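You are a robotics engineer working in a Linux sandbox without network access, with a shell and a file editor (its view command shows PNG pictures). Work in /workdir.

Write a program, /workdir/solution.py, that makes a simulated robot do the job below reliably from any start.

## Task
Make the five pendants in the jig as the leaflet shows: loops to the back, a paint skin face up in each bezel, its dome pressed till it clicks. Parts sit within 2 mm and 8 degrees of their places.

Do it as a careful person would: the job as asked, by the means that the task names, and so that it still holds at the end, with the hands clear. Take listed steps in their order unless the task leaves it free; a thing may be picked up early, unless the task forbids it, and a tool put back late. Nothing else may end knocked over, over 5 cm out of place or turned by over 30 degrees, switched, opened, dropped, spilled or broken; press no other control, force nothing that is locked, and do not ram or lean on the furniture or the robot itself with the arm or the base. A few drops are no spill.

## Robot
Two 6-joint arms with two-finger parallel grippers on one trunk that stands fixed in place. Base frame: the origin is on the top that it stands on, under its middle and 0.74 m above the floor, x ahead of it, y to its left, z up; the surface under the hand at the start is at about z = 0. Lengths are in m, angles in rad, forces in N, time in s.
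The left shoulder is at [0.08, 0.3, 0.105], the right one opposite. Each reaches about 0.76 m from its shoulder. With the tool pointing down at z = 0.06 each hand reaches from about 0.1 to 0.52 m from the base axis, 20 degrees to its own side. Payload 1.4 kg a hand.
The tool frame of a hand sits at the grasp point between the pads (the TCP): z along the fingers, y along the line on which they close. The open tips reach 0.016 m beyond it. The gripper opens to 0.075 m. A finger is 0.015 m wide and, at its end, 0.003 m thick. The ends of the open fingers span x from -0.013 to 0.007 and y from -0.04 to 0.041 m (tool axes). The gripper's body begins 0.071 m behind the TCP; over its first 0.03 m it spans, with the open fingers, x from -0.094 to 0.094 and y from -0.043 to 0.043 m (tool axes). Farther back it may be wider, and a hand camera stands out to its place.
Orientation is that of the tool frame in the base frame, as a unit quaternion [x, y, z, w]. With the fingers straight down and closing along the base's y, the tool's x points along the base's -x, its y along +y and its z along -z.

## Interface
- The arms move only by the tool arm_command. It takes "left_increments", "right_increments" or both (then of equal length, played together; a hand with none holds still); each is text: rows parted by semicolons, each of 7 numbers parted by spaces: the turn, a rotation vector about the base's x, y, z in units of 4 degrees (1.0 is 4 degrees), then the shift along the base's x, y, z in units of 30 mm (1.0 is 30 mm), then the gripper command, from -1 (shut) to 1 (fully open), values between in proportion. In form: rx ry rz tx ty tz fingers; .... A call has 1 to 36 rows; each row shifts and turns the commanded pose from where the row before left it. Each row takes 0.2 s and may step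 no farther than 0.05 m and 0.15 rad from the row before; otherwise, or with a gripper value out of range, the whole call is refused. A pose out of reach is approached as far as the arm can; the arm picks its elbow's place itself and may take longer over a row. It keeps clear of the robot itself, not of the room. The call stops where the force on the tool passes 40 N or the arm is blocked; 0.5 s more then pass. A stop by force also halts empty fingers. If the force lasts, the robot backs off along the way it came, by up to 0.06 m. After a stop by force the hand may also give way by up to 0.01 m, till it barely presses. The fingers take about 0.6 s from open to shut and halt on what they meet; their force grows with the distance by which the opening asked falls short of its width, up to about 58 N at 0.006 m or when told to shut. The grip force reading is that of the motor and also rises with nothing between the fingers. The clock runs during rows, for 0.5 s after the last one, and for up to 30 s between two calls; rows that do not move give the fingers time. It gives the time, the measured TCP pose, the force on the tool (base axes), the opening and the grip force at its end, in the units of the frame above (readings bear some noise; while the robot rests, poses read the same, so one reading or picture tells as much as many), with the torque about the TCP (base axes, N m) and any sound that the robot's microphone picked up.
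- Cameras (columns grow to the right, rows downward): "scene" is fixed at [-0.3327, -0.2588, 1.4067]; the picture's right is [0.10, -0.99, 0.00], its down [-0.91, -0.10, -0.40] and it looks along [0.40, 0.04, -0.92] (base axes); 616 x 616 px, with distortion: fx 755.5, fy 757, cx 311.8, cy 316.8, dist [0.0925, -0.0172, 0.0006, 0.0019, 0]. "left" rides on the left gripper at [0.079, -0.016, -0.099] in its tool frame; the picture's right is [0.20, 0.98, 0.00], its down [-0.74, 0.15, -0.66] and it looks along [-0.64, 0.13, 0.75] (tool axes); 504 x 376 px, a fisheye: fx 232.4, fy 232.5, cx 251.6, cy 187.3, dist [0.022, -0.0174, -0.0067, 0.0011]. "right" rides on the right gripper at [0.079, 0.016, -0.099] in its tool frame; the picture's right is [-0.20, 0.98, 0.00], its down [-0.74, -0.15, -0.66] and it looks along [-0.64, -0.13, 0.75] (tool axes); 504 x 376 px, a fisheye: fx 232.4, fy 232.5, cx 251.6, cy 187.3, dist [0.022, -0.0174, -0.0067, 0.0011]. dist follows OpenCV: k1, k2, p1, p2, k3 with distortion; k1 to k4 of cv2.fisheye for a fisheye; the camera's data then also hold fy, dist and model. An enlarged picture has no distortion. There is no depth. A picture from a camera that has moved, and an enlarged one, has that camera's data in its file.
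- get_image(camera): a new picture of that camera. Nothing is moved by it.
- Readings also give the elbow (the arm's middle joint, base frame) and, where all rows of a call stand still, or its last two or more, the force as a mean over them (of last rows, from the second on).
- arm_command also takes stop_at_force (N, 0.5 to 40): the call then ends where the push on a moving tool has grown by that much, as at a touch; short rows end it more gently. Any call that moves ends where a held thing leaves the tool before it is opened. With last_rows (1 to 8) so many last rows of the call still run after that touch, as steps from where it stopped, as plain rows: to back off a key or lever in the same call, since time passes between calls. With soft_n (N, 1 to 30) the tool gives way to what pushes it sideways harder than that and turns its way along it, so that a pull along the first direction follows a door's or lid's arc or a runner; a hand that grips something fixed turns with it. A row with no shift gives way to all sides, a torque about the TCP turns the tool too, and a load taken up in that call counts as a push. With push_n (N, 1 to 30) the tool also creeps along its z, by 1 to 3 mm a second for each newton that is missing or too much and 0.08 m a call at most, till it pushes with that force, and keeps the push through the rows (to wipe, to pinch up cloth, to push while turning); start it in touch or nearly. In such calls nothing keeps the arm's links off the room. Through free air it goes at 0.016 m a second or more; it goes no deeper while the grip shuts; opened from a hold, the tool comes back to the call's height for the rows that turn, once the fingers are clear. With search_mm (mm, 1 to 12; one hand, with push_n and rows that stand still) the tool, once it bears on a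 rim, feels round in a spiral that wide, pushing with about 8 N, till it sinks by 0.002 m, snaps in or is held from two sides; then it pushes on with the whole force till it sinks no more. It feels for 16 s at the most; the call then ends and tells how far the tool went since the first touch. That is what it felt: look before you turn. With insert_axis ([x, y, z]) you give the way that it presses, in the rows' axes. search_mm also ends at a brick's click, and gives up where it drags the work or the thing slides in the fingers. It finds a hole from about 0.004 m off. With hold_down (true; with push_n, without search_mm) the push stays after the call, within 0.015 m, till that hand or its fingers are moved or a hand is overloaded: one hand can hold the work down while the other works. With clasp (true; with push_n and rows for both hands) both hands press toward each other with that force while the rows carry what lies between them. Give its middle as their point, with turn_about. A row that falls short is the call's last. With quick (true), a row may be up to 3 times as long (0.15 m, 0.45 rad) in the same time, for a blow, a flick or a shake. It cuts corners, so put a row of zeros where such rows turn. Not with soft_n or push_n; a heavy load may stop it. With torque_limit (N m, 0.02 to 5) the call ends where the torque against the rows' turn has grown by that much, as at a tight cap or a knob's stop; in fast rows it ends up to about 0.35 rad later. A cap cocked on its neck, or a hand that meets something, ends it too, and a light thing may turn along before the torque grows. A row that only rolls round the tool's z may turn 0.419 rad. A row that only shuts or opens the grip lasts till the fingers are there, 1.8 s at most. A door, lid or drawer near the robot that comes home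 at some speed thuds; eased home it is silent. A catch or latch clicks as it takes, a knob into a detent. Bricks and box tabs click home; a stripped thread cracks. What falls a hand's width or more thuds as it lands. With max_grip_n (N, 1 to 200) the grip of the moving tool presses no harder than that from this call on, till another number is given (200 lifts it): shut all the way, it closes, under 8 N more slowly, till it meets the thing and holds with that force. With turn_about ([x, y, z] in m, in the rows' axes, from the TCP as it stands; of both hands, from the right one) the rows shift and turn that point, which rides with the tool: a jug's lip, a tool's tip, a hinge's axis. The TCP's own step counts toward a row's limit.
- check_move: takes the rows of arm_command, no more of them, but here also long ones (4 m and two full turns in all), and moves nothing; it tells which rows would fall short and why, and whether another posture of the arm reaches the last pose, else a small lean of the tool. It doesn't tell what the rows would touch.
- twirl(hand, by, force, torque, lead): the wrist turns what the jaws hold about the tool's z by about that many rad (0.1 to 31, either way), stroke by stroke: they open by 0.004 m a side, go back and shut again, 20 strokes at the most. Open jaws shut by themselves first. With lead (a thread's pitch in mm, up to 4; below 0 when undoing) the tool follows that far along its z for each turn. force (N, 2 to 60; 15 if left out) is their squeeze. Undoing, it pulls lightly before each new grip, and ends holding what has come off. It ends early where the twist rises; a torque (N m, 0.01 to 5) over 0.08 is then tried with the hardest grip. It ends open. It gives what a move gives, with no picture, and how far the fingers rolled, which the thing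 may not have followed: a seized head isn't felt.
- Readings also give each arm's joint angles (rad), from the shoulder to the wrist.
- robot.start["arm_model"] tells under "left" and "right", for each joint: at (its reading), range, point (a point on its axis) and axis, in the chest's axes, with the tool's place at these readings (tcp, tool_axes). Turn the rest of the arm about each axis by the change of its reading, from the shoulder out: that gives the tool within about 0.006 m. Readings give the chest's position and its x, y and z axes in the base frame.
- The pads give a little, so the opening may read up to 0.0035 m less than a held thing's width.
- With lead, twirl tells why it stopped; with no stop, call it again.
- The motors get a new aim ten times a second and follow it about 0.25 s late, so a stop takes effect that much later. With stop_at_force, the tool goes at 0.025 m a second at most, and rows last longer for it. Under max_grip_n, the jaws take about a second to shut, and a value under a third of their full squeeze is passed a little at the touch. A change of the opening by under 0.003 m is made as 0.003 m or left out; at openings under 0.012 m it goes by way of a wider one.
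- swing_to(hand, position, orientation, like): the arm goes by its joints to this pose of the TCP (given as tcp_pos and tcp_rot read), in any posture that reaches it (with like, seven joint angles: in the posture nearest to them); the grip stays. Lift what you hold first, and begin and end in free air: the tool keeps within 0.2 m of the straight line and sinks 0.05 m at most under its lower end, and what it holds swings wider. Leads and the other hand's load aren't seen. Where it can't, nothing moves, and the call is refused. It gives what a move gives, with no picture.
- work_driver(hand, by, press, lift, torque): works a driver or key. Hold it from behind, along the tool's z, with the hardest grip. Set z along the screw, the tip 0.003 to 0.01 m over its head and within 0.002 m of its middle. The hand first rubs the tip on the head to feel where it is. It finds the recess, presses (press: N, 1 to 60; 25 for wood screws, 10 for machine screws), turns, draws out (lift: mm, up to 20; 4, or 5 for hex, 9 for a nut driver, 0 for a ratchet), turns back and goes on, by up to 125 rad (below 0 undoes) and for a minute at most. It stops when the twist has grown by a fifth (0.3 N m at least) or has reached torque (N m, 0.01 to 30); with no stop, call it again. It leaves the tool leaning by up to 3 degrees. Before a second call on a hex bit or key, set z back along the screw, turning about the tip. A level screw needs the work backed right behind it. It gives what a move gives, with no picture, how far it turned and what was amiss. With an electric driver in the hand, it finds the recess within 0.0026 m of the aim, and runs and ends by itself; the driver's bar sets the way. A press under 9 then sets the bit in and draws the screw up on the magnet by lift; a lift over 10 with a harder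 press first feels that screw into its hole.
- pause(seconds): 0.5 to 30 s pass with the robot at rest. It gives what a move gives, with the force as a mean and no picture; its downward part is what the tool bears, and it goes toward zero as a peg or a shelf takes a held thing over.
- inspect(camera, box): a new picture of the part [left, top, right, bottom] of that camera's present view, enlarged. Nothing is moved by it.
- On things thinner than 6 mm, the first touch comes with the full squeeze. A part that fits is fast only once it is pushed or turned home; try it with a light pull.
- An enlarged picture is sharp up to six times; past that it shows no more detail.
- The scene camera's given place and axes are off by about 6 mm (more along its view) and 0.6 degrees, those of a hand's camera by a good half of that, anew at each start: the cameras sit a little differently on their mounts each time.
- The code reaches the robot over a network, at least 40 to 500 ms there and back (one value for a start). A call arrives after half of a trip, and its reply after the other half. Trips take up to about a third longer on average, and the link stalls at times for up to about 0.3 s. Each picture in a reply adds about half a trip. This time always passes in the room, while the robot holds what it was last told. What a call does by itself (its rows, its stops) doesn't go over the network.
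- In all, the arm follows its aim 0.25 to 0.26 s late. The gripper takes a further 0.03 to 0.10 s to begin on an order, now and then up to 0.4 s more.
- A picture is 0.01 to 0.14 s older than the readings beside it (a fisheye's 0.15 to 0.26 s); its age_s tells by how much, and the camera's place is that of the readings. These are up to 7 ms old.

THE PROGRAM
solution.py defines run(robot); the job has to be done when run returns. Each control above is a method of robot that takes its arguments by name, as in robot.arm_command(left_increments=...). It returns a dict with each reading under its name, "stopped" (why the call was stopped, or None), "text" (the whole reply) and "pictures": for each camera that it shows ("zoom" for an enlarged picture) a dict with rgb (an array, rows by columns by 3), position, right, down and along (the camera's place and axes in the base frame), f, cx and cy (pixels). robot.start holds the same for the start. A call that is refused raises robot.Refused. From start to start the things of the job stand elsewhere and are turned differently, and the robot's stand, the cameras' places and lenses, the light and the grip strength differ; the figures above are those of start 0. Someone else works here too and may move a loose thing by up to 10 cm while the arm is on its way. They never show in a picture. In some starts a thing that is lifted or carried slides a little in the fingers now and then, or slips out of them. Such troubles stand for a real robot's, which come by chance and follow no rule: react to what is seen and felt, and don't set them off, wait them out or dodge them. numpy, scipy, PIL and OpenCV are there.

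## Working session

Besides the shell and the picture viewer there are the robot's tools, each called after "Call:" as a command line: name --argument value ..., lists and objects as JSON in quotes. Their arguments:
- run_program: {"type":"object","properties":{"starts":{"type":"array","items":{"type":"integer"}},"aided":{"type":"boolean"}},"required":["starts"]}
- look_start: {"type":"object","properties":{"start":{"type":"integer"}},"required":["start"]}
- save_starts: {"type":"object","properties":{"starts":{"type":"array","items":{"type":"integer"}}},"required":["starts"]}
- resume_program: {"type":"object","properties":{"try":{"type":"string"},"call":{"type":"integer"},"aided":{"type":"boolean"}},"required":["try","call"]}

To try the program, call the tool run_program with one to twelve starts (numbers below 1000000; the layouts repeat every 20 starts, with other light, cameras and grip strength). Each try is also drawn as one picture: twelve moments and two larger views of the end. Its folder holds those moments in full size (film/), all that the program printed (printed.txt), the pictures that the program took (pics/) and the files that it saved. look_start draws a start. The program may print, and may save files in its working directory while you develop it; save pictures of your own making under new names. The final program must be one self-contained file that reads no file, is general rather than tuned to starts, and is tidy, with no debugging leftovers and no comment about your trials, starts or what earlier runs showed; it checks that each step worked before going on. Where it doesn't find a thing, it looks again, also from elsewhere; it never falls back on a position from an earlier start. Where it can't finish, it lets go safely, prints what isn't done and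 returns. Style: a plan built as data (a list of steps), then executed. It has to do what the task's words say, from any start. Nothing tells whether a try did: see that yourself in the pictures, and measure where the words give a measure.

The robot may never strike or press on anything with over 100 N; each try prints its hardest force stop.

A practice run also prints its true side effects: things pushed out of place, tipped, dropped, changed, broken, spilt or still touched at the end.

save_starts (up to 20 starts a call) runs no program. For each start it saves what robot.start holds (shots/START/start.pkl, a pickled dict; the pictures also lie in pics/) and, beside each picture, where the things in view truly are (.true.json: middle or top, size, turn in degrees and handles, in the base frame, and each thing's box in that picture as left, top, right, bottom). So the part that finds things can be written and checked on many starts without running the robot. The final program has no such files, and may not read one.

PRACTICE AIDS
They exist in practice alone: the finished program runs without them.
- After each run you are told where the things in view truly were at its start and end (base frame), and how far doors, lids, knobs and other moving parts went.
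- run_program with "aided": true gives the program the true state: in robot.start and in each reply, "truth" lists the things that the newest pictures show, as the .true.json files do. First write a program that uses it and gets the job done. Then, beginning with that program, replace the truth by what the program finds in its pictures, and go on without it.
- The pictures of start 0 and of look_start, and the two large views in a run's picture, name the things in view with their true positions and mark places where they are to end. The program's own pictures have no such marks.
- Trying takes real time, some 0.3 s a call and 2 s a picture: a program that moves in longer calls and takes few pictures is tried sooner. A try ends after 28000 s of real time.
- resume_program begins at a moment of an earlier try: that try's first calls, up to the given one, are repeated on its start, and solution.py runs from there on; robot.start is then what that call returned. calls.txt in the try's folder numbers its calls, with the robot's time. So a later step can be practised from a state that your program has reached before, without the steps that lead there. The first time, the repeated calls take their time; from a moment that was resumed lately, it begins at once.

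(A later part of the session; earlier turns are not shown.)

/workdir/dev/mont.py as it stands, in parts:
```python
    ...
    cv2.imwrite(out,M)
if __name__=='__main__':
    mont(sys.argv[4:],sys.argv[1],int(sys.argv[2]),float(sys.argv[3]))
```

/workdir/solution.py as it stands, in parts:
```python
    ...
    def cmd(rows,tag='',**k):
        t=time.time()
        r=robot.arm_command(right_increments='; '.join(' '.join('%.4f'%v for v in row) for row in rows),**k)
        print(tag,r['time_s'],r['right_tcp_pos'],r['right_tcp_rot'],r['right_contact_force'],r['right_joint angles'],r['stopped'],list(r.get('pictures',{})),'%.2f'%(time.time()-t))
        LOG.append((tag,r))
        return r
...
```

View /workdir/dev/a.png

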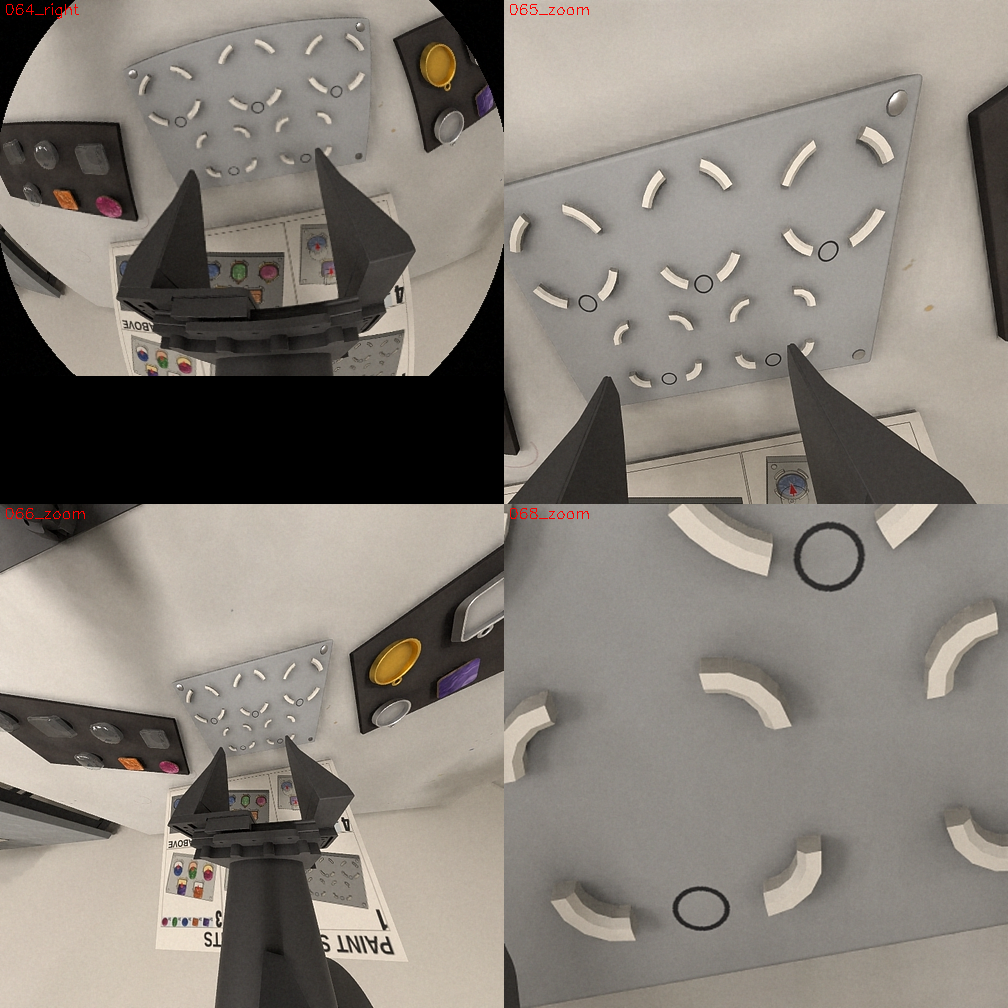

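```bash
cd /workdir; cat > dev/base.py <<'E'
import pickle, time, numpy as np, cv2
from scipy.spatial.transform import Rotation as Rot
LOG=[]
def pose_of(r,h):
    T=np.eye(4); T[:3,:3]=Rot.from_quat(r[h+'_tcp_rot']).as_matrix(); T[:3,3]=r[h+'_tcp_pos']; return T
def down(x,y,z,yaw=0,pitch=0,roll=0):
    T=np.eye(4); T[:3,:3]=(Rot.from_euler('z',yaw,degrees=True)*Rot.from_euler('y',pitch,degrees=True)*Rot.from_euler('x',roll,degrees=True)).as_matrix()@np.diag([-1.,1,-1]); T[:3,3]=x,y,z; return T
class Arm:
    def __init__(s,robot,h):
        s.robot=robot; s.h=h; s.cmd=pose_of(robot.start,h); s.g=1; s.r=robot.start
    def rows(s,poses,g=None,tag='',**k):
        if g is not None: s.g=g
        rows=[]; c=s.cmd
        for T in poses:
            rv=Rot.from_matrix(T[:3,:3]@c[:3,:3].T).as_rotvec()/np.radians(4); d=(T[:3,3]-c[:3,3])/.03
            rows.append(' '.join('%.5f'%v for v in [*rv,*d,s.g])); c=T
        r=s.robot.arm_command(**{s.h+'_increments':'; '.join(rows)},**k)
        s.cmd=c; s.r=r; LOG.append(dict(kind='move',tag=tag,hand=s.h,cmd=c,r=r,g=s.g))
        if r['stopped']: print('STOP',tag,r['stopped'])
        return r
    def line(s,A,B,step=.03,turn=.12):
        rv=Rot.from_matrix(B[:3,:3]@A[:3,:3].T).as_rotvec(); d=B[:3,3]-A[:3,3]
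        n=max(1,int(np.ceil(max(np.linalg.norm(d)/step,np.linalg.norm(rv)/turn)))); out=[]
        for i in range(1,n+1):
            T=np.eye(4); T[:3,:3]=Rot.from_rotvec(rv*i/n).as_matrix()@A[:3,:3]; T[:3,3]=A[:3,3]+d*i/n; out.append(T)
        return out
    def go(s,T,g=None,hold=2,step=.03,tag='',**k):
        return s.rows(s.line(s.cmd,T,step)+[T]*hold,g,tag,**k)
    def pic(s,box=None,tag='',cam=None):
        cam=cam or s.h
        r=s.robot.get_image(camera=cam) if box is None else s.robot.inspect(camera=cam,box=[int(b) for b in box])
        p=list(r['pictures'].values())[0]
        LOG.append(dict(kind='pic',tag=tag,hand=s.h,cam=cam,cmd=s.cmd,pic=p,r=s.r,truth=r.get('truth'))); return p
def save(): pickle.dump(LOG,open('log.pkl','wb'))
E
cat > dev/e1.py <<'E'
def run(robot):
    R=Arm(robot,'right'); L=Arm(robot,'left')
    R.go(down(.27,-.19,.10))
    # jig views
    for i,(x,y,z,yaw) in enumerate([(.27,-.19,.10,0),(.27,-.19,.06,0),(.30,-.14,.06,0),(.30,-.24,.06,0),(.24,-.14,.05,0),(.24,-.24,.05,0),(.24,-.19,.05,0),(.30,-.19,.05,0),(.27,-.19,.06,40),(.27,-.19,.06,-40)]):
        R.go(down(x,y,z,yaw)); R.pic([92,0,392,300],'jig%d'%i); R.pic([180,50,320,190],'jigz%d'%i)
    R.go(down(.27,-.19,.10))
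    for g in (1,.5,0,-.5,-1):
        R.go(R.cmd,g,hold=4); R.pic([165,95,345,275],'fing%g'%g)
    R.go(R.cmd,1,hold=3)
    T={t['name']+str(i):t for i,t in enumerate(robot.start['truth'])}
    for n,t in T.items():
        x,y,z=t['centre']
        if 'board' in n: continue
        A=R if y<.03 else L
        if A is L and R.cmd[1,3]>-.3: R.go(down(R.cmd[0,3],R.cmd[1,3],.1)); R.go(down(.2,-.52,.1))
        if A is R and L.cmd[1,3]<.28: L.go(down(L.cmd[0,3],L.cmd[1,3],.1)); L.go(down(.3,.35,.1))
        A.go(down(A.cmd[0,3],A.cmd[1,3],.08,0)); A.go(down(x,y,.08,t['yaw']+90)); A.go(down(x,y,.055,t['yaw']+90))
        A.pic([92,0,392,300],n); A.pic([200,70,310,180],n+'z')
    save()
E
cat dev/base.py dev/e1.py > solution.py
```

```text
(no output)
```

Call:
run_program --starts '[5]' --aided true

```text
start 5: the program ran to its end; ended at 179 s after 126 calls; force stops 0; side effects: none; picture: runs/005_start5/film.png
truly, at the start (base frame, m): round bezel middle [0.236, -0.011, 0.02], turned -57.0 degrees; round paint skin middle [0.332, -0.378, 0.016], turned -122.0 degrees; oval bezel middle [0.147, 0.178, 0.02], turned -71.0 degrees; oval paint skin middle [0.24, 0.145, 0.016], turned -70.0 degrees; round bezel middle [0.303, 0.02, 0.02], turned -61.0 degrees; round paint skin middle [0.21, 0.208, 0.016], turned -65.0 degrees; square bezel middle [0.206, 0.052, 0.02], turned -58.0 degrees; square paint skin middle [0.306, -0.443, 0.016], turned -107.0 degrees; square bezel middle [0.177, 0.114, 0.02], turned -77.0 degrees; square paint skin middle [0.27, 0.081, 0.016], turned -55.0 degrees; round glass dome middle [0.237, -0.415, 0.021], turned -120.0 degrees; oval glass dome middle [0.28, -0.508, 0.021], turned -116.0 degrees; round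 glass dome middle [0.185, -0.545, 0.021], turned -112.0 degrees; square glass dome middle [0.263, -0.35, 0.021], turned -108.0 degrees; square glass dome middle [0.211, -0.48, 0.021], turned -104.0 degrees; dome board middle [0.258, -0.461, 0.008], turned -112.0 degrees
truly, at the end (base frame, m): round bezel middle [0.236, -0.011, 0.02], turned -57.0 degrees; round paint skin middle [0.332, -0.378, 0.016], turned -122.0 degrees; oval bezel middle [0.147, 0.178, 0.02], turned -71.0 degrees; oval paint skin middle [0.24, 0.145, 0.016], turned -70.0 degrees; round bezel middle [0.303, 0.02, 0.02], turned -61.0 degrees; round paint skin middle [0.21, 0.208, 0.016], turned -65.0 degrees; square bezel middle [0.206, 0.052, 0.02], turned -58.0 degrees; square paint skin middle [0.306, -0.443, 0.016], turned -107.0 degrees; square bezel middle [0.177, 0.114, 0.02], turned -77.0 degrees; square paint skin middle [0.27, 0.081, 0.016], turned -55.0 degrees; round glass dome middle [0.237, -0.415, 0.021], turned -120.0 degrees; oval glass dome middle [0.28, -0.508, 0.021], turned -116.0 degrees; round glass dome middle [0.185, -0.545, 0.021], turned -112.0 degrees; square glass dome middle [0.263, -0.35, 0.021], turned -108.0 degrees; square glass dome middle [0.211, -0.48, 0.021], turned -104.0 degrees; dome board middle [0.258, -0.461, 0.008], turned -112.0 degrees
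```

```bash
cd /workdir; cat > dev/show.py <<'E'
import sys,pickle,re,cv2,numpy as np
def sheet(ims,out,cols,scale=1):
    ims=[(t,cv2.resize(i,None,fx=scale,fy=scale,interpolation=cv2.INTER_AREA) if scale!=1 else i) for t,i in ims]
    h=max(i.shape[0] for _,i in ims); w=max(i.shape[1] for _,i in ims); rows=(len(ims)+cols-1)//cols
    M=np.zeros((rows*h,cols*w,3),np.uint8)
    for k,(t,i) in enumerate(ims):
        i=np.ascontiguousarray(i).copy(); cv2.putText(i,t,(4,14),0,.5,(255,0,0),1)
        M[k//cols*h:k//cols*h+i.shape[0],k%cols*w:k%cols*w+i.shape[1]]=i
    cv2.imwrite(out,M[...,::-1])
if __name__=='__main__':
    L=pickle.load(open(sys.argv[1]+'/log.pkl','rb'))
    ims=[(e['tag'],e['pic']['rgb']) for e in L if e['kind']=='pic' and re.search(sys.argv[2],e['tag'])]
    sheet(ims,sys.argv[5] if len(sys.argv)>5 else 'dev/a.png',int(sys.argv[3]),float(sys.argv[4]))
E
python3 dev/show.py runs/005_start5 '(bezel[024]z|bezel6z|skin[17]z|dome1[013]z)' 3 1; python3 dev/show.py runs/005_start5 'fing(1|0$|-1)|jig1$|jigz[16]' 3 1 dev/b.png
```

```text
(no output)
```

View /workdir/dev/a.png

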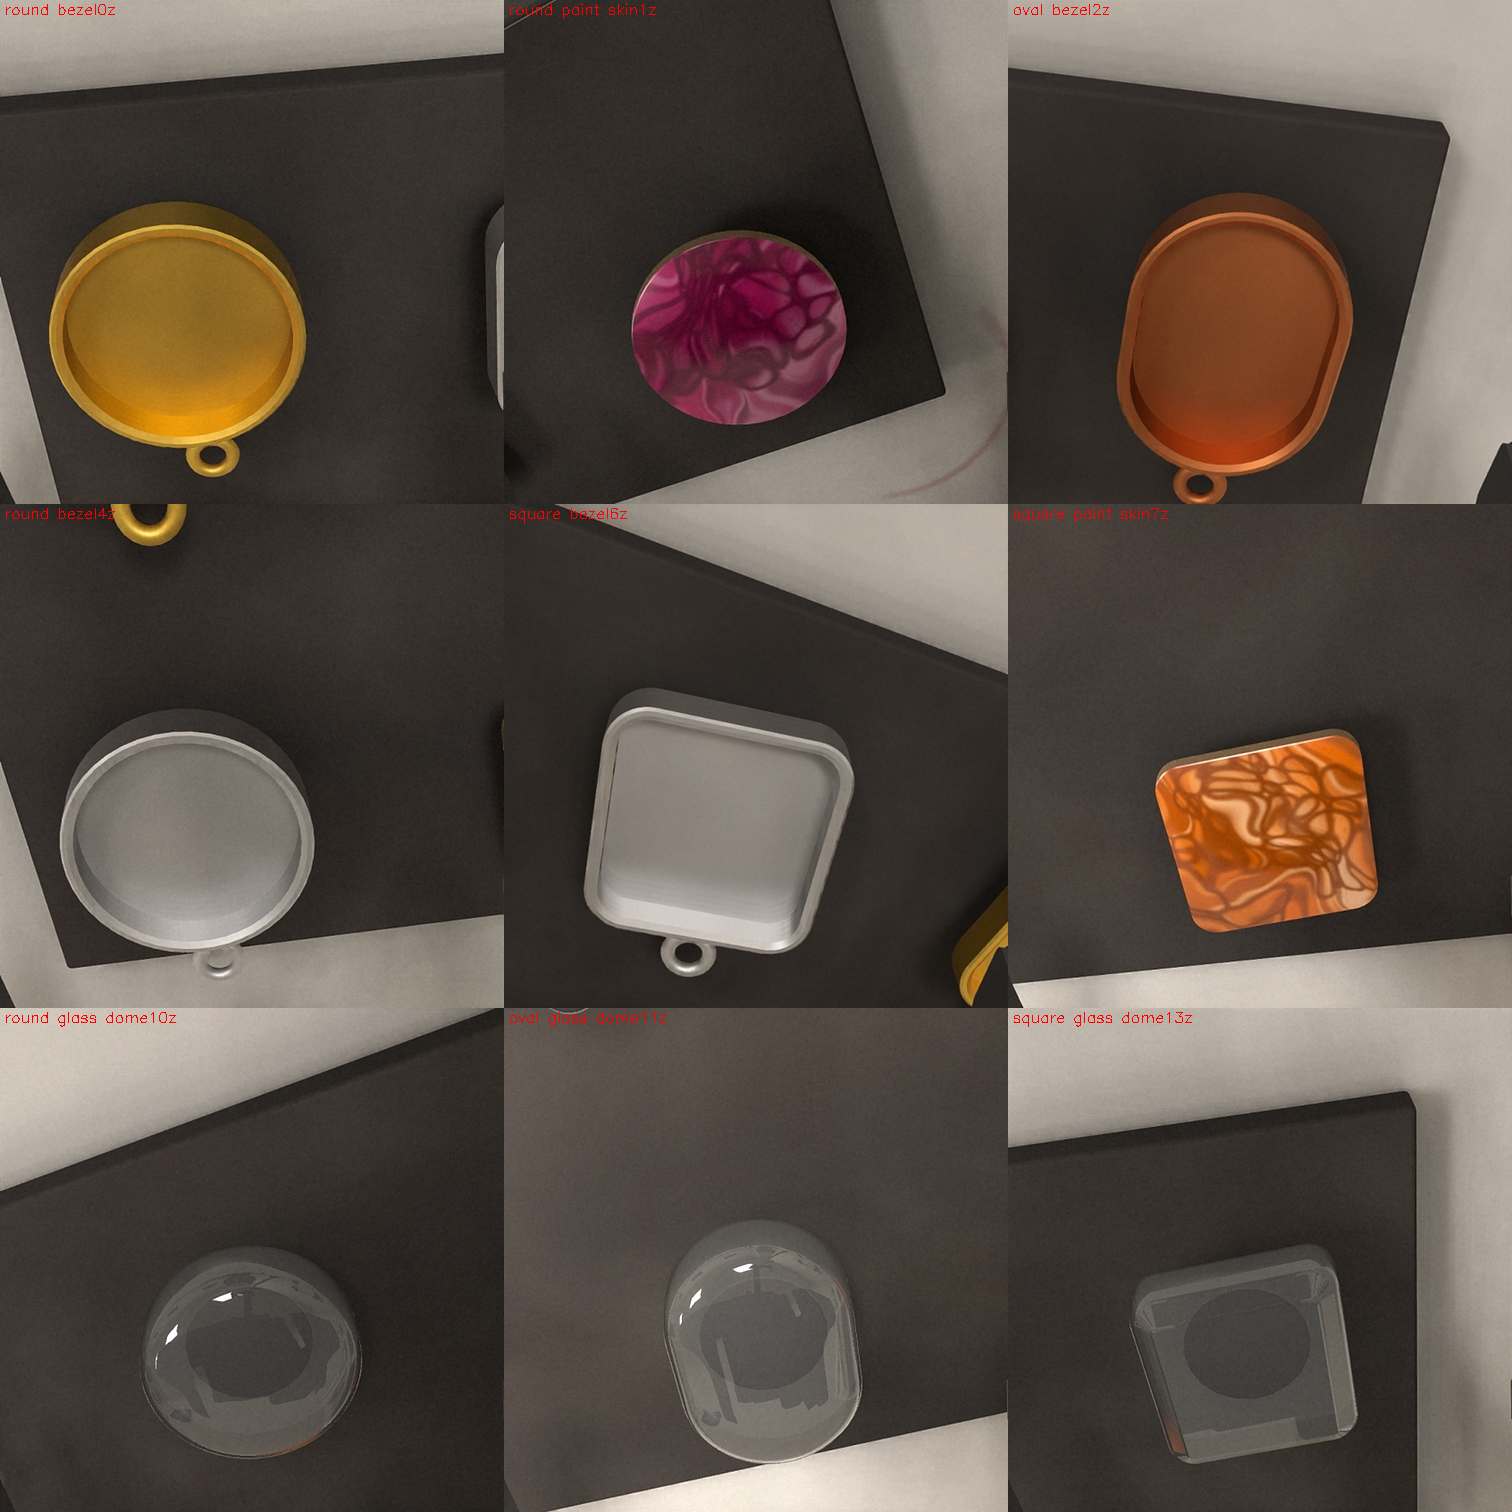

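View /workdir/dev/b.png

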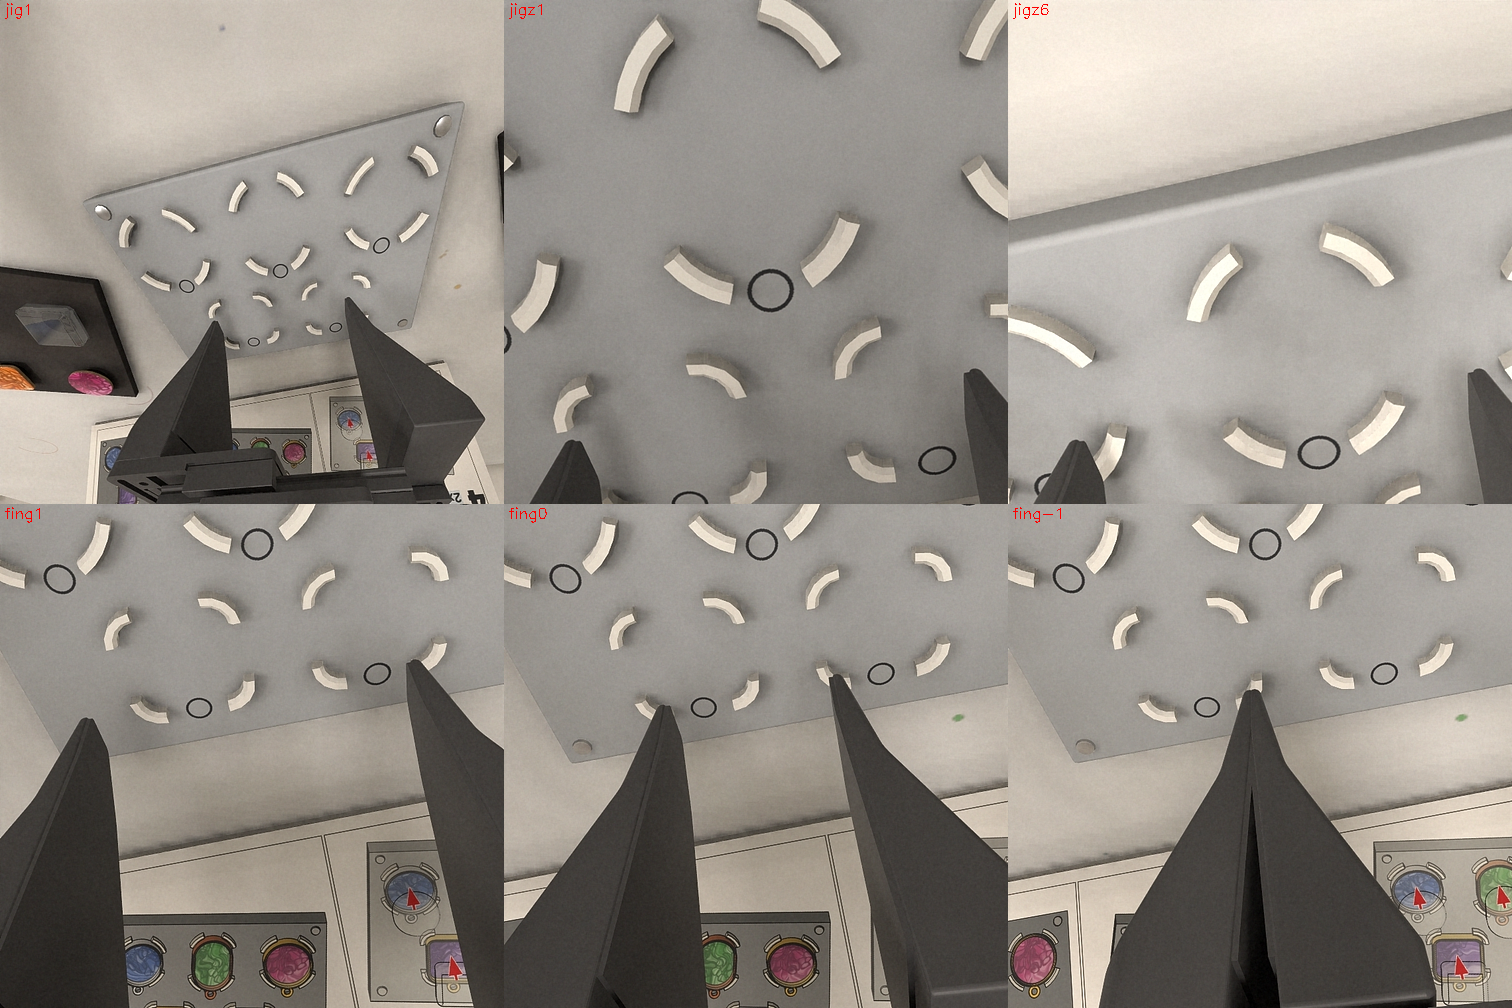

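```bash
cd /workdir; cat > dev/geo.py <<'E'
import json,cv2,numpy as np,pickle
from scipy.spatial.transform import Rotation as Rot
from scipy.optimize import least_squares
def loadpic(path):
    p=json.load(open(path+'.json')); p['rgb']=cv2.imread(path+'.png')[...,::-1]; return p
def camT(p):
    T=np.eye(4); R=np.array([p['right'],p['down'],p['along']],float).T; U,_,V=np.linalg.svd(R); T[:3,:3]=U@V; T[:3,3]=p['position']; return T
def proj(p,Tcw,X):
    X=np.asarray(X,float).reshape(-1,3); c=X@Tcw[:3,:3].T+Tcw[:3,3]
    return np.c_[p['f']*c[:,0]/c[:,2]+p['cx'],p['f']*c[:,1]/c[:,2]+p['cy']]
def back(p,Twc,uv,z):
    uv=np.asarray(uv,float).reshape(-1,2); d=np.c_[(uv[:,0]-p['cx'])/p['f'],(uv[:,1]-p['cy'])/p['f'],np.ones(len(uv))]@Twc[:3,:3].T
    return Twc[:3,3]+d*((z-Twc[2,3])/d[:,2])[:,None]
def vec2T(v):
    T=np.eye(4); T[:3,:3]=Rot.from_rotvec(v[:3]).as_matrix(); T[:3,3]=v[3:6]; return T
def T2vec(T): return np.r_[Rot.from_matrix(T[:3,:3]).as_rotvec(),T[:3,3]]
inv=np.linalg.inv
def rect(p,Tcw,x0,x1,y0,y1,z,res):
    xs=np.arange(x0,x1,res); ys=np.arange(y1,y0,-res); X,Y=np.meshgrid(xs,ys)
    uv=proj(p,Tcw,np.c_[X.ravel(),Y.ravel(),np.full(X.size,z)]).astype(np.float32)
    return cv2.remap(np.ascontiguousarray(p['rgb']),uv[:,0].reshape(X.shape),uv[:,1].reshape(X.shape),cv2.INTER_CUBIC)
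E
python3 - <<'E'
import sys; sys.path.insert(0,'dev')
from geo import *
p=loadpic('runs/003_start5/pics/008_zoom'); T=camT(p)
rings=[(192,192),(360.5,163),(148,349),(308,313),(469.5,292.5)]
screws=[(56,196),(486,122),(117,484),(559,406)]
corn=[(31,181),(502,100),(96,505),(582,422)]
for z in (.008,.012):
  S=back(p,T,screws,z); c=S.mean(0); ex=(S[1]+S[3]-S[0]-S[2]); ex/=np.linalg.norm(ex); ey=np.cross([0,0,1],ex)
  print(c,np.degrees(np.arctan2(ex[1],ex[0])))
  for n,q in (('ring',rings),('screw',screws),('corner',corn)):
    X=back(p,T,q,z)-c; print(n,np.round(np.c_[X@ex,X@ey]*1000,1).tolist())
J=np.eye(4); J[:3,0]=ex;J[:3,1]=ey;J[:3,3]=c
im=rect(p,inv(T)@J,-.1,.1,-.075,.075,.003,.0002)
for x in range(0,1000,50): cv2.line(im,(x,0),(x,750),(255,0,0) if x==500 else (0,0,255),1)
for y in range(25,750,50): cv2.line(im,(0,y),(1000,y),(255,0,0) if y==375 else (0,0,255),1)
cv2.imwrite('dev/a.png',im[...,::-1])
# board grids from truth
import glob
for s in (5,3,17,18,15):
    T={}
    for cam in ['scene','left','right']:
        for t in json.load(open(f'shots/{s}/pics/000_{cam}.true.json'))['things']: T[(t['name'],tuple(t['centre']))]=t
    for b in T.values():
        if 'board' not in b['name']: continue
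        a=np.radians(b['yaw']); R=np.array([[np.cos(a),np.sin(a)],[-np.sin(a),np.cos(a)]])
        print(s,b['name'],[(t['name'][:2]+t['name'].split()[-1][0],*np.round(R@(np.array(t['centre'][:2])-b['centre'][:2])*1000).astype(int).tolist(),t['yaw']-b['yaw']) for t in T.values() if t is not b and np.linalg.norm(np.array(t['centre'][:2])-b['centre'][:2])<.13])
E
```

```text
[ 0.27134143 -0.19471027  0.008     ] -90.18057580564872
ring [[-34.7, 53.2], [35.1, 53.2], [-65.9, -9.1], [-0.0, -5.8], [65.4, -9.0]]
screw [[-89.2, 61.4], [89.5, 61.5], [-89.1, -61.4], [88.8, -61.5]]
corner [[-97.8, 69.6], [98.2, 69.8], [-98.9, -68.2], [96.1, -69.6]]
[ 0.27006315 -0.19388933  0.012     ] -90.18057580564869
ring [[-34.6, 53.0], [35.0, 53.0], [-65.6, -9.1], [-0.0, -5.8], [65.1, -8.9]]
screw [[-88.8, 61.2], [89.2, 61.3], [-88.8, -61.2], [88.5, -61.3]]
corner [[-97.5, 69.3], [97.9, 69.5], [-98.5, -68.0], [95.7, -69.3]]
5 dome board [('ros', -105, 38, -10.0), ('sqs', -35, 38, 5.0), ('rod', -35, -37, -8.0), ('ovd', 35, 38, -4.0), ('rod', 105, -36, 0.0), ('sqd', -105, -37, 4.0), ('sqd', 35, -36, 8.0)]
3 dome board [('ros', -105, 37, -10.0), ('sqs', -35, 37, 5.0), ('rod', -34, -37, -8.0), ('ovd', 35, 37, -4.0), ('rod', 105, -37, 0.0), ('sqd', -104, -38, 4.0), ('sqd', 35, -36, 8.0)]
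17 bezel board [('rob', 104, -34, 8.0), ('ovb', -105, -31, -6.0), ('ovs', -34, 38, -5.0), ('rob', 105, 41, 4.0), ('ros', -104, 39, 0.0), ('sqb', 34, -33, 7.0), ('sqb', -35, -32, -12.0), ('sqs', 36, 37, 10.0)]
17 dome board [('ros', -105, 38, -10.0), ('sqs', -35, 37, 5.0), ('ovd', 35, 38, -4.0), ('rod', 105, -37, 0.0), ('sqd', -105, -36, 4.0)]
18 bezel board [('rob', 104, -33, 8.0), ('ovb', -105, -34, -6.0), ('ovs', -35, 36, -5.0), ('rob', 104, 41, 4.0), ('ros', -105, 36, 0.0), ('sqb', 34, -33, 7.0), ('sqb', -34, -33, -12.0), ('sqs', 35, 37, 10.0)]
15 bezel board [('rob', 105, -32, 8.0), ('ovb', -104, -33, -6.0), ('ovs', -34, 38, -5.0), ('rob', 106, 42, 4.0), ('ros', -104, 37, 0.0), ('sqb', 35, -33, 7.0), ('sqb', -34, -32, -12.0), ('sqs', 36, 37, 10.0)]
```

View /workdir/dev/a.png

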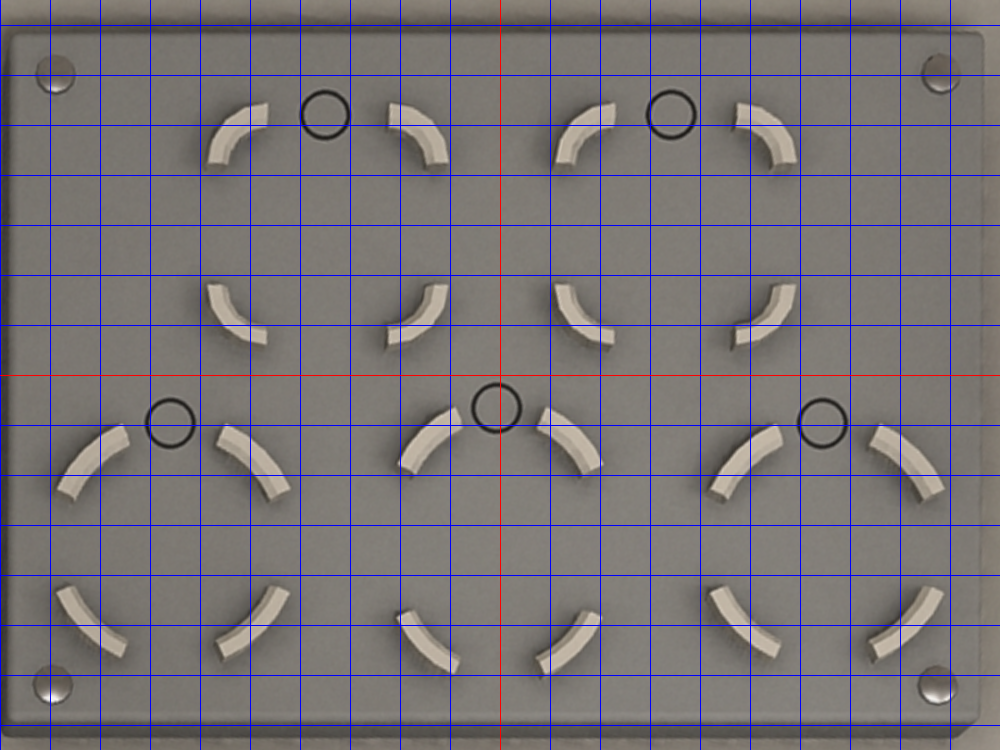

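```bash
cd /workdir; cat > dev/fitj.py <<'E'
import sys; sys.path.insert(0,'dev')
from geo import *
from scipy import ndimage as ndi
L=pickle.load(open('runs/005_start5/log.pkl','rb'))
pics=[e for e in L if e['kind']=='pic' and e['tag'].startswith('jig')]
J=np.eye(4); J[:3,:3]=Rot.from_euler('z',-90.18,degrees=True).as_matrix(); J[:3,3]=.2707,-.1943,.010
RINGS=np.array([[-35,53.4],[35,53.4],[-66,-9.1],[0,-5.9],[66,-9.1]])/1000
def ringfit(p,Tcw,c):
    # template search in the plane, then dark ridge points
    res=.0002; w=.022
    g=rect(p,Tcw,c[0]-w,c[0]+w,c[1]-w,c[1]+w,0,res).astype(np.float32).mean(2)
    k=np.zeros((71,71),np.float32); cv2.circle(k,(35,35),23,-1,4); k=cv2.GaussianBlur(k,(0,0),1)
    m=cv2.matchTemplate(g,k,cv2.TM_CCOEFF_NORMED); _,v,_,l=cv2.minMaxLoc(m)
    if v<.55: return None
    def sub(a): return .5*(a[0]-a[2])/(a[0]-2*a[1]+a[2]) if len(a)==3 else 0
    x=l[0]+sub(m[l[1],l[0]-1:l[0]+2]); y=l[1]+sub(m[l[1]-1:l[1]+2,l[0]])
    return np.array([c[0]-w+(x+35)*res,c[1]+w-(y+35)*res,0])
out=[]
for a,b in zip(pics[::2],pics[1::2]):
    p=a['pic']; T0=inv(camT(p))@J; T=T0
    for it in range(3):
        ob=[(c,ringfit(p,T,c)) for c in RINGS]; ob=[(np.r_[c,0],proj(p,T,q)[0]) for c,q in ob if q is not None]
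        X=np.array([o[0] for o in ob]); U=np.array([o[1] for o in ob])
        r=least_squares(lambda v:np.r_[(proj(p,T0@vec2T(v),X)-U).ravel(),v[:3]*3,v[3:]*10],np.zeros(6)); T=T0@vec2T(r.x)
    print(a['tag'],len(ob),np.round(np.degrees(r.x[:3]),1),np.round(r.x[3:]*1000,1),np.abs(r.fun).max().round(2))
    out.append((p,b['pic'],T))
pickle.dump(out,open('dev/jigviews.pkl','wb'))
from show import sheet
ims=[]
for k in (1,8,9):
  for c in ((0,-.033),(.035,.03)):
    p,z,T=out[k]; im=rect(z,T,c[0]-.035,c[0]+.035,c[1]-.035,c[1]+.035,.003,.00014); ims.append((str(k),im))
sheet(ims[::2]+ims[1::2],'dev/a.png',3)
E
python3 dev/fitj.py
```

```text
jig0 5 [-2.  -1.2  0. ] [-10.6  -2.8  -0.2] 0.11
jig1 5 [-2.  -1.1  0.1] [-11.3  -1.7   1.1] 0.11
jig2 5 [-1.8 -1.2  0. ] [-9.7 -2.6  3.1] 0.14
jig3 4 [-2.  -0.9 -0.1] [-13.6  -2.9   1.3] 0.14
jig4 3 [-1.6 -1.5 -0.1] [-8.7  0.5  1.8] 0.09
jig5 3 [-2.3 -1.3 -0.4] [-12.8  -0.8   0.2] 0.13
jig6 4 [-1.9 -1.2  0. ] [-11.4  -0.7   0.7] 0.11
jig7 5 [-2.  -1.1 -0.2] [-11.1  -1.9   2.5] 0.12
jig8 5 [-1.8 -1.3  0.1] [-13.7  -3.3   1.8] 0.14
jig9 4 [-2.2 -0.9 -0.3] [-8.2 -2.6  0.7] 0.12
```

View /workdir/dev/a.png

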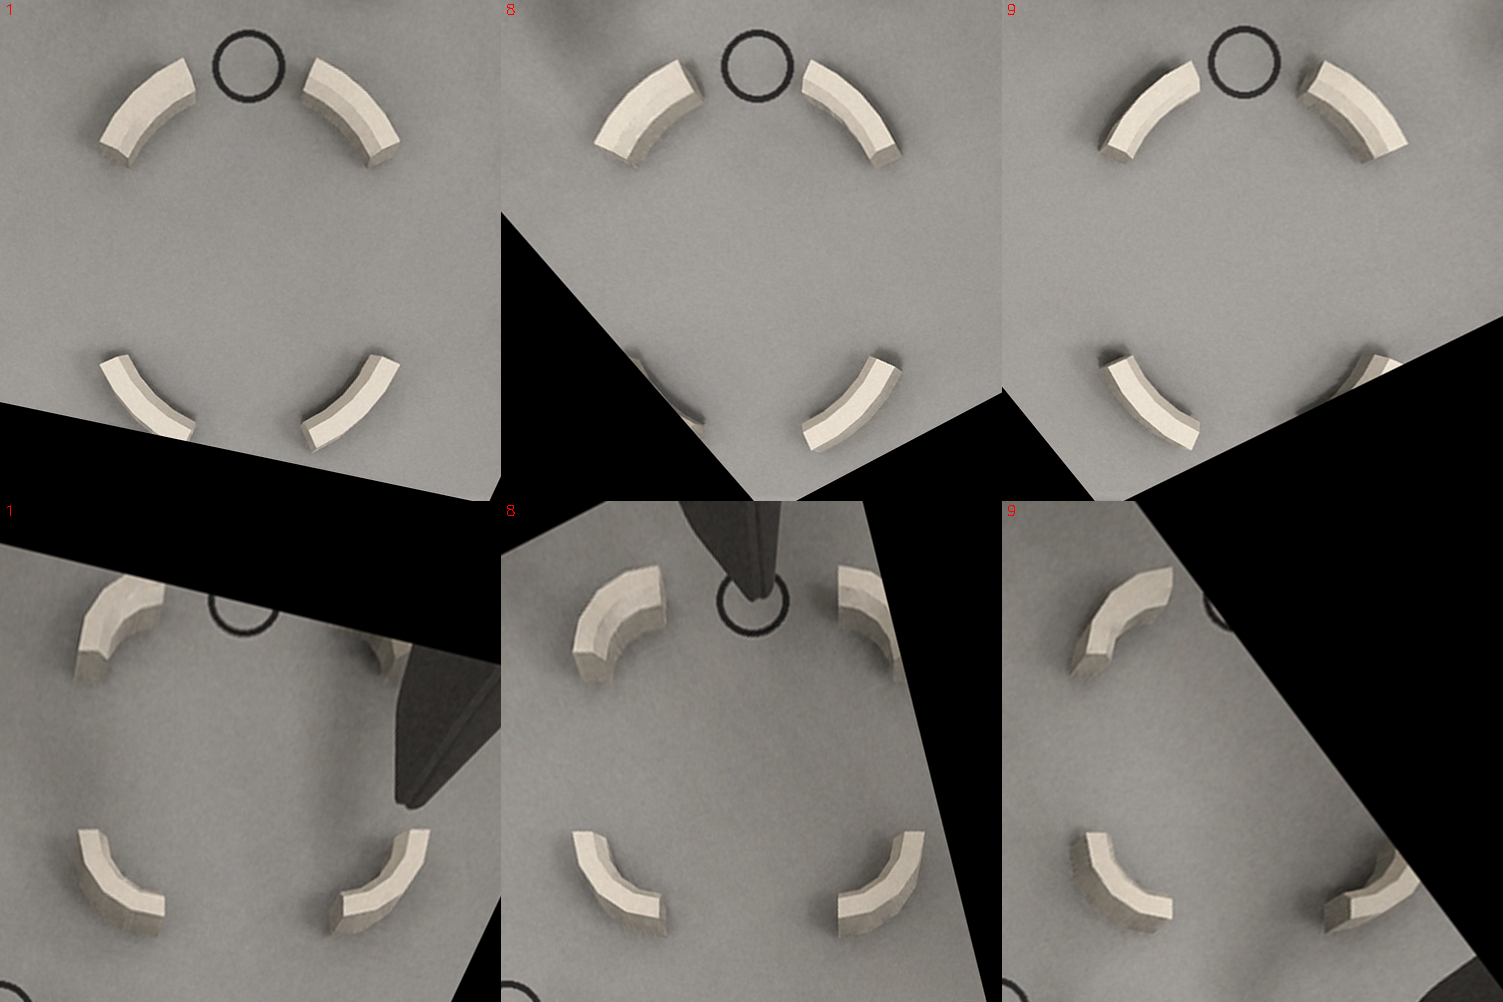

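```bash
cd /workdir; cat >> dev/geo.py <<'E'
def search(g,uv,n,reach,sign,ridge=0):
    """g: gray float image. returns offset, strength"""
    s=np.arange(-reach-3,reach+3.01,.5); t=np.c_[-n[:,1],n[:,0]]
    pr=0
    for k in (-1,0,1):
        P=uv[:,None]+s[None,:,None]*n[:,None]+k*t[:,None]
        pr=pr+cv2.remap(g,P[...,0].astype(np.float32),P[...,1].astype(np.float32),cv2.INTER_CUBIC,borderMode=cv2.BORDER_REPLICATE)/3
    from scipy.ndimage import gaussian_filter1d
    d=gaussian_filter1d(pr,1.2,axis=1,order=1)*2
    sign=np.broadcast_to(sign,len(uv))[:,None]
    d=np.where(sign==0,np.abs(d),d*sign)
    k=np.argmax(d[:,6:-6],1)+6; i=np.arange(len(k)); a,b,c=d[i,k-1],d[i,k],d[i,k+1]
    ok=(b>=a)&(b>=c)
    off=s[k]+.5*np.clip(.5*(a-c)/np.minimum(a-2*b+c,-1e-6),-.5,.5)
    return off,b*ok
E
cat > dev/bundle.py <<'E'
import sys; sys.path.insert(0,'dev')
from geo import *
V=pickle.load(open('dev/jigviews.pkl','rb'))
P=dict(sx=35,sy=30,ry=-33,oy=-33,h=4,sq_a=12,sq_R=12.3,sq_ri=9.3,r_R=25.8,r_ri=22.8,r_t0=22.5,r_t1=67.5,o_a=0.1,o_b=6,o_R=22.8,o_ri=19.8,o_t0=22.5,o_t1=67.5,sring=53.4,rring=-9.1,oring=-5.9,ringo=5.1,ringi=4.3,px=98,py=70)
keys=list(P)
def model(q):
    X=[];N=[];S=[];G=[]
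    def add(p,n,z,s,g): X.append([p[0],p[1],z]);N.append([n[0],n[1],0]);S.append(s);G.append(g)
    for (cx,cy,a,b,R,ri,t0,t1) in [(-q['sx'],q['sy'],q['sq_a'],q['sq_a'],q['sq_R'],q['sq_ri'],0,90),(q['sx'],q['sy'],q['sq_a'],q['sq_a'],q['sq_R'],q['sq_ri'],0,90),(-66,q['ry'],0,0,q['r_R'],q['r_ri'],q['r_t0'],q['r_t1']),(66,q['ry'],0,0,q['r_R'],q['r_ri'],q['r_t0'],q['r_t1']),(0,q['oy'],q['o_a'],q['o_b'],q['o_R'],q['o_ri'],q['o_t0'],q['o_t1'])]:
        t=np.radians(np.linspace(t0,t1,4)); u=np.c_[np.cos(t),np.sin(t)]
        for m in ((1,1),(1,-1),(-1,1),(-1,-1)):
            m=np.array(m); c=np.array([cx,cy])+m*[a,b]
            for k in range(3):
                n=u[k]+u[k+1]; n=n/np.linalg.norm(n)*m
                for f in (.25,.5,.75):
                    w=(u[k]*(1-f)+u[k+1]*f)*m
                    add(c+R*w,n,q['h'],-1,0); add(c+ri*w,-n,q['h'],-1,1)
            for k,sg in ((0,-1),(3,1)):
                for f in (.35,.65): add(c+(R*f+ri*(1-f))*u[k]*m,sg*np.array([-u[k][1],u[k][0]])*m,q['h'],-1,2)
    for c in [(-q['sx'],q['sring']),(q['sx'],q['sring']),(-66,q['rring']),(66,q['rring']),(0,q['oring'])]:
        for t in np.arange(16)*np.pi/8:
            u=np.array([np.cos(t),np.sin(t)]); add(c+q['ringo']*u,u,0,1,3); add(c+q['ringi']*u,u,0,-1,3)
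    for f in np.linspace(-.9,.9,20):
        add((f*98,q['py']),(0,1),0,1,4)
        for s in (1,-1): add((s*q['px'],f*70),(s,0),0,1,4)
    return np.array(X)/1000,np.array(N,float),np.array(S),np.array(G)
x=np.r_[[P[k] for k in keys],np.zeros(6*len(V))]; nk=len(keys)
for reach in (4,2.5,1.5,1.5):
    X,N,S,G=model(dict(zip(keys,x))); obs=[]
    for i,(p,z,T0) in enumerate(V):
        T=T0@vec2T(x[nk+6*i:nk+6*i+6]/1000)
        for pic,mul in ((p,.7),(z,2)):
            g=pic['rgb'].astype(np.float32).mean(2); uv=proj(pic,T,X)
            tt=proj(pic,T,X+1e-4*np.cross([0,0,1],N))-uv; n=np.c_[-tt[:,1],tt[:,0]]; n/=np.linalg.norm(n,axis=1)[:,None]
            n*=np.sign(((proj(pic,T,X+1e-4*N)-uv)*n).sum(1))[:,None]
            off,st=search(g,uv,n,reach*mul,S)
            ok=(st>4)&(uv>8).all(1)&(uv<496).all(1)
            if pic is p: ok&=(G!=3)&(G!=1)
            obs.append((i,pic,ok,uv[ok]+off[ok,None]*n[ok],n[ok]))
    def res(x):
        X=model(dict(zip(keys,x)))[0]
        return np.concatenate([((proj(pic,V[i][2]@vec2T(x[nk+6*i:nk+6*i+6]/1000),X[ok])-u)*n).sum(1) for i,pic,ok,u,n in obs])
    r=least_squares(res,x,loss='cauchy',f_scale=.3,max_nfev=12); x=r.x
    print(len(r.fun),np.median(np.abs(r.fun)).round(3),{k:round(float(v),2) for k,v in zip(keys,x)})
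pickle.dump([(p,z,T@vec2T(x[nk+6*i:nk+6*i+6]/1000)) for i,(p,z,T) in enumerate(V)],open('dev/jigviews2.pkl','wb'))
p,z,T0=V[8]; T=T0@vec2T(x[nk+48:nk+54]/1000); im=cv2.resize(z['rgb'],None,fx=2,fy=2)
for u in proj(z,T,model(dict(zip(keys,x)))[0]): cv2.circle(im,(int(u[0]*2+1),int(u[1]*2+1)),1,(255,0,0),-1)
cv2.imwrite('dev/a.png',im[...,::-1])
E
time python3 dev/bundle.py
```

```text
5340 0.228 {'sx': 35.07, 'sy': 30.06, 'ry': -33.94, 'oy': -33.9, 'h': 4.82, 'sq_a': 12.33, 'sq_R': 12.18, 'sq_ri': 9.26, 'r_R': 25.93, 'r_ri': 22.42, 'r_t0': 23.76, 'r_t1': 66.17, 'o_a': 0.43, 'o_b': 6.59, 'o_R': 22.25, 'o_ri': 19.44, 'o_t0': 23.36, 'o_t1': 66.87, 'sring': 53.68, 'rring': -8.85, 'oring': -5.73, 'ringo': 5.13, 'ringi': 4.27, 'px': 98.21, 'py': 70.07}
5358 0.178 {'sx': 35.05, 'sy': 20.76, 'ry': -43.18, 'oy': -43.14, 'h': 4.93, 'sq_a': 12.31, 'sq_R': 12.16, 'sq_ri': 9.34, 'r_R': 25.92, 'r_ri': 22.11, 'r_t0': 23.92, 'r_t1': 66.15, 'o_a': 0.65, 'o_b': 6.82, 'o_R': 21.95, 'o_ri': 19.18, 'o_t0': 22.98, 'o_t1': 67.08, 'sring': 44.43, 'rring': -18.0, 'oring': -14.88, 'ringo': 5.16, 'ringi': 4.22, 'px': 98.21, 'py': 60.72}
5286 0.16 {'sx': 35.06, 'sy': -420.0, 'ry': -483.99, 'oy': -483.96, 'h': 4.83, 'sq_a': 12.32, 'sq_R': 12.17, 'sq_ri': 9.36, 'r_R': 25.92, 'r_ri': 22.09, 'r_t0': 23.93, 'r_t1': 66.17, 'o_a': 0.65, 'o_b': 6.84, 'o_R': 21.95, 'o_ri': 19.17, 'o_t0': 22.94, 'o_t1': 67.07, 'sring': -396.37, 'rring': -458.83, 'oring': -455.72, 'ringo': 5.16, 'ringi': 4.22, 'px': 98.43, 'py': -380.06}
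5052 0.155 {'sx': 35.06, 'sy': -1140.97, 'ry': -1204.93, 'oy': -1204.89, 'h': 4.84, 'sq_a': 12.32, 'sq_R': 12.16, 'sq_ri': 9.36, 'r_R': 25.93, 'r_ri': 22.09, 'r_t0': 23.92, 'r_t1': 66.15, 'o_a': 0.7, 'o_b': 6.89, 'o_R': 21.88, 'o_ri': 19.1, 'o_t0': 22.88, 'o_t1': 67.14, 'sring': -1117.35, 'rring': -1179.77, 'oring': -1176.66, 'ringo': 5.16, 'ringi': 4.22, 'px': 97.05, 'py': -1101.05}
real	0m11.386s
user	0m15.182s
sys	0m0.095s
```

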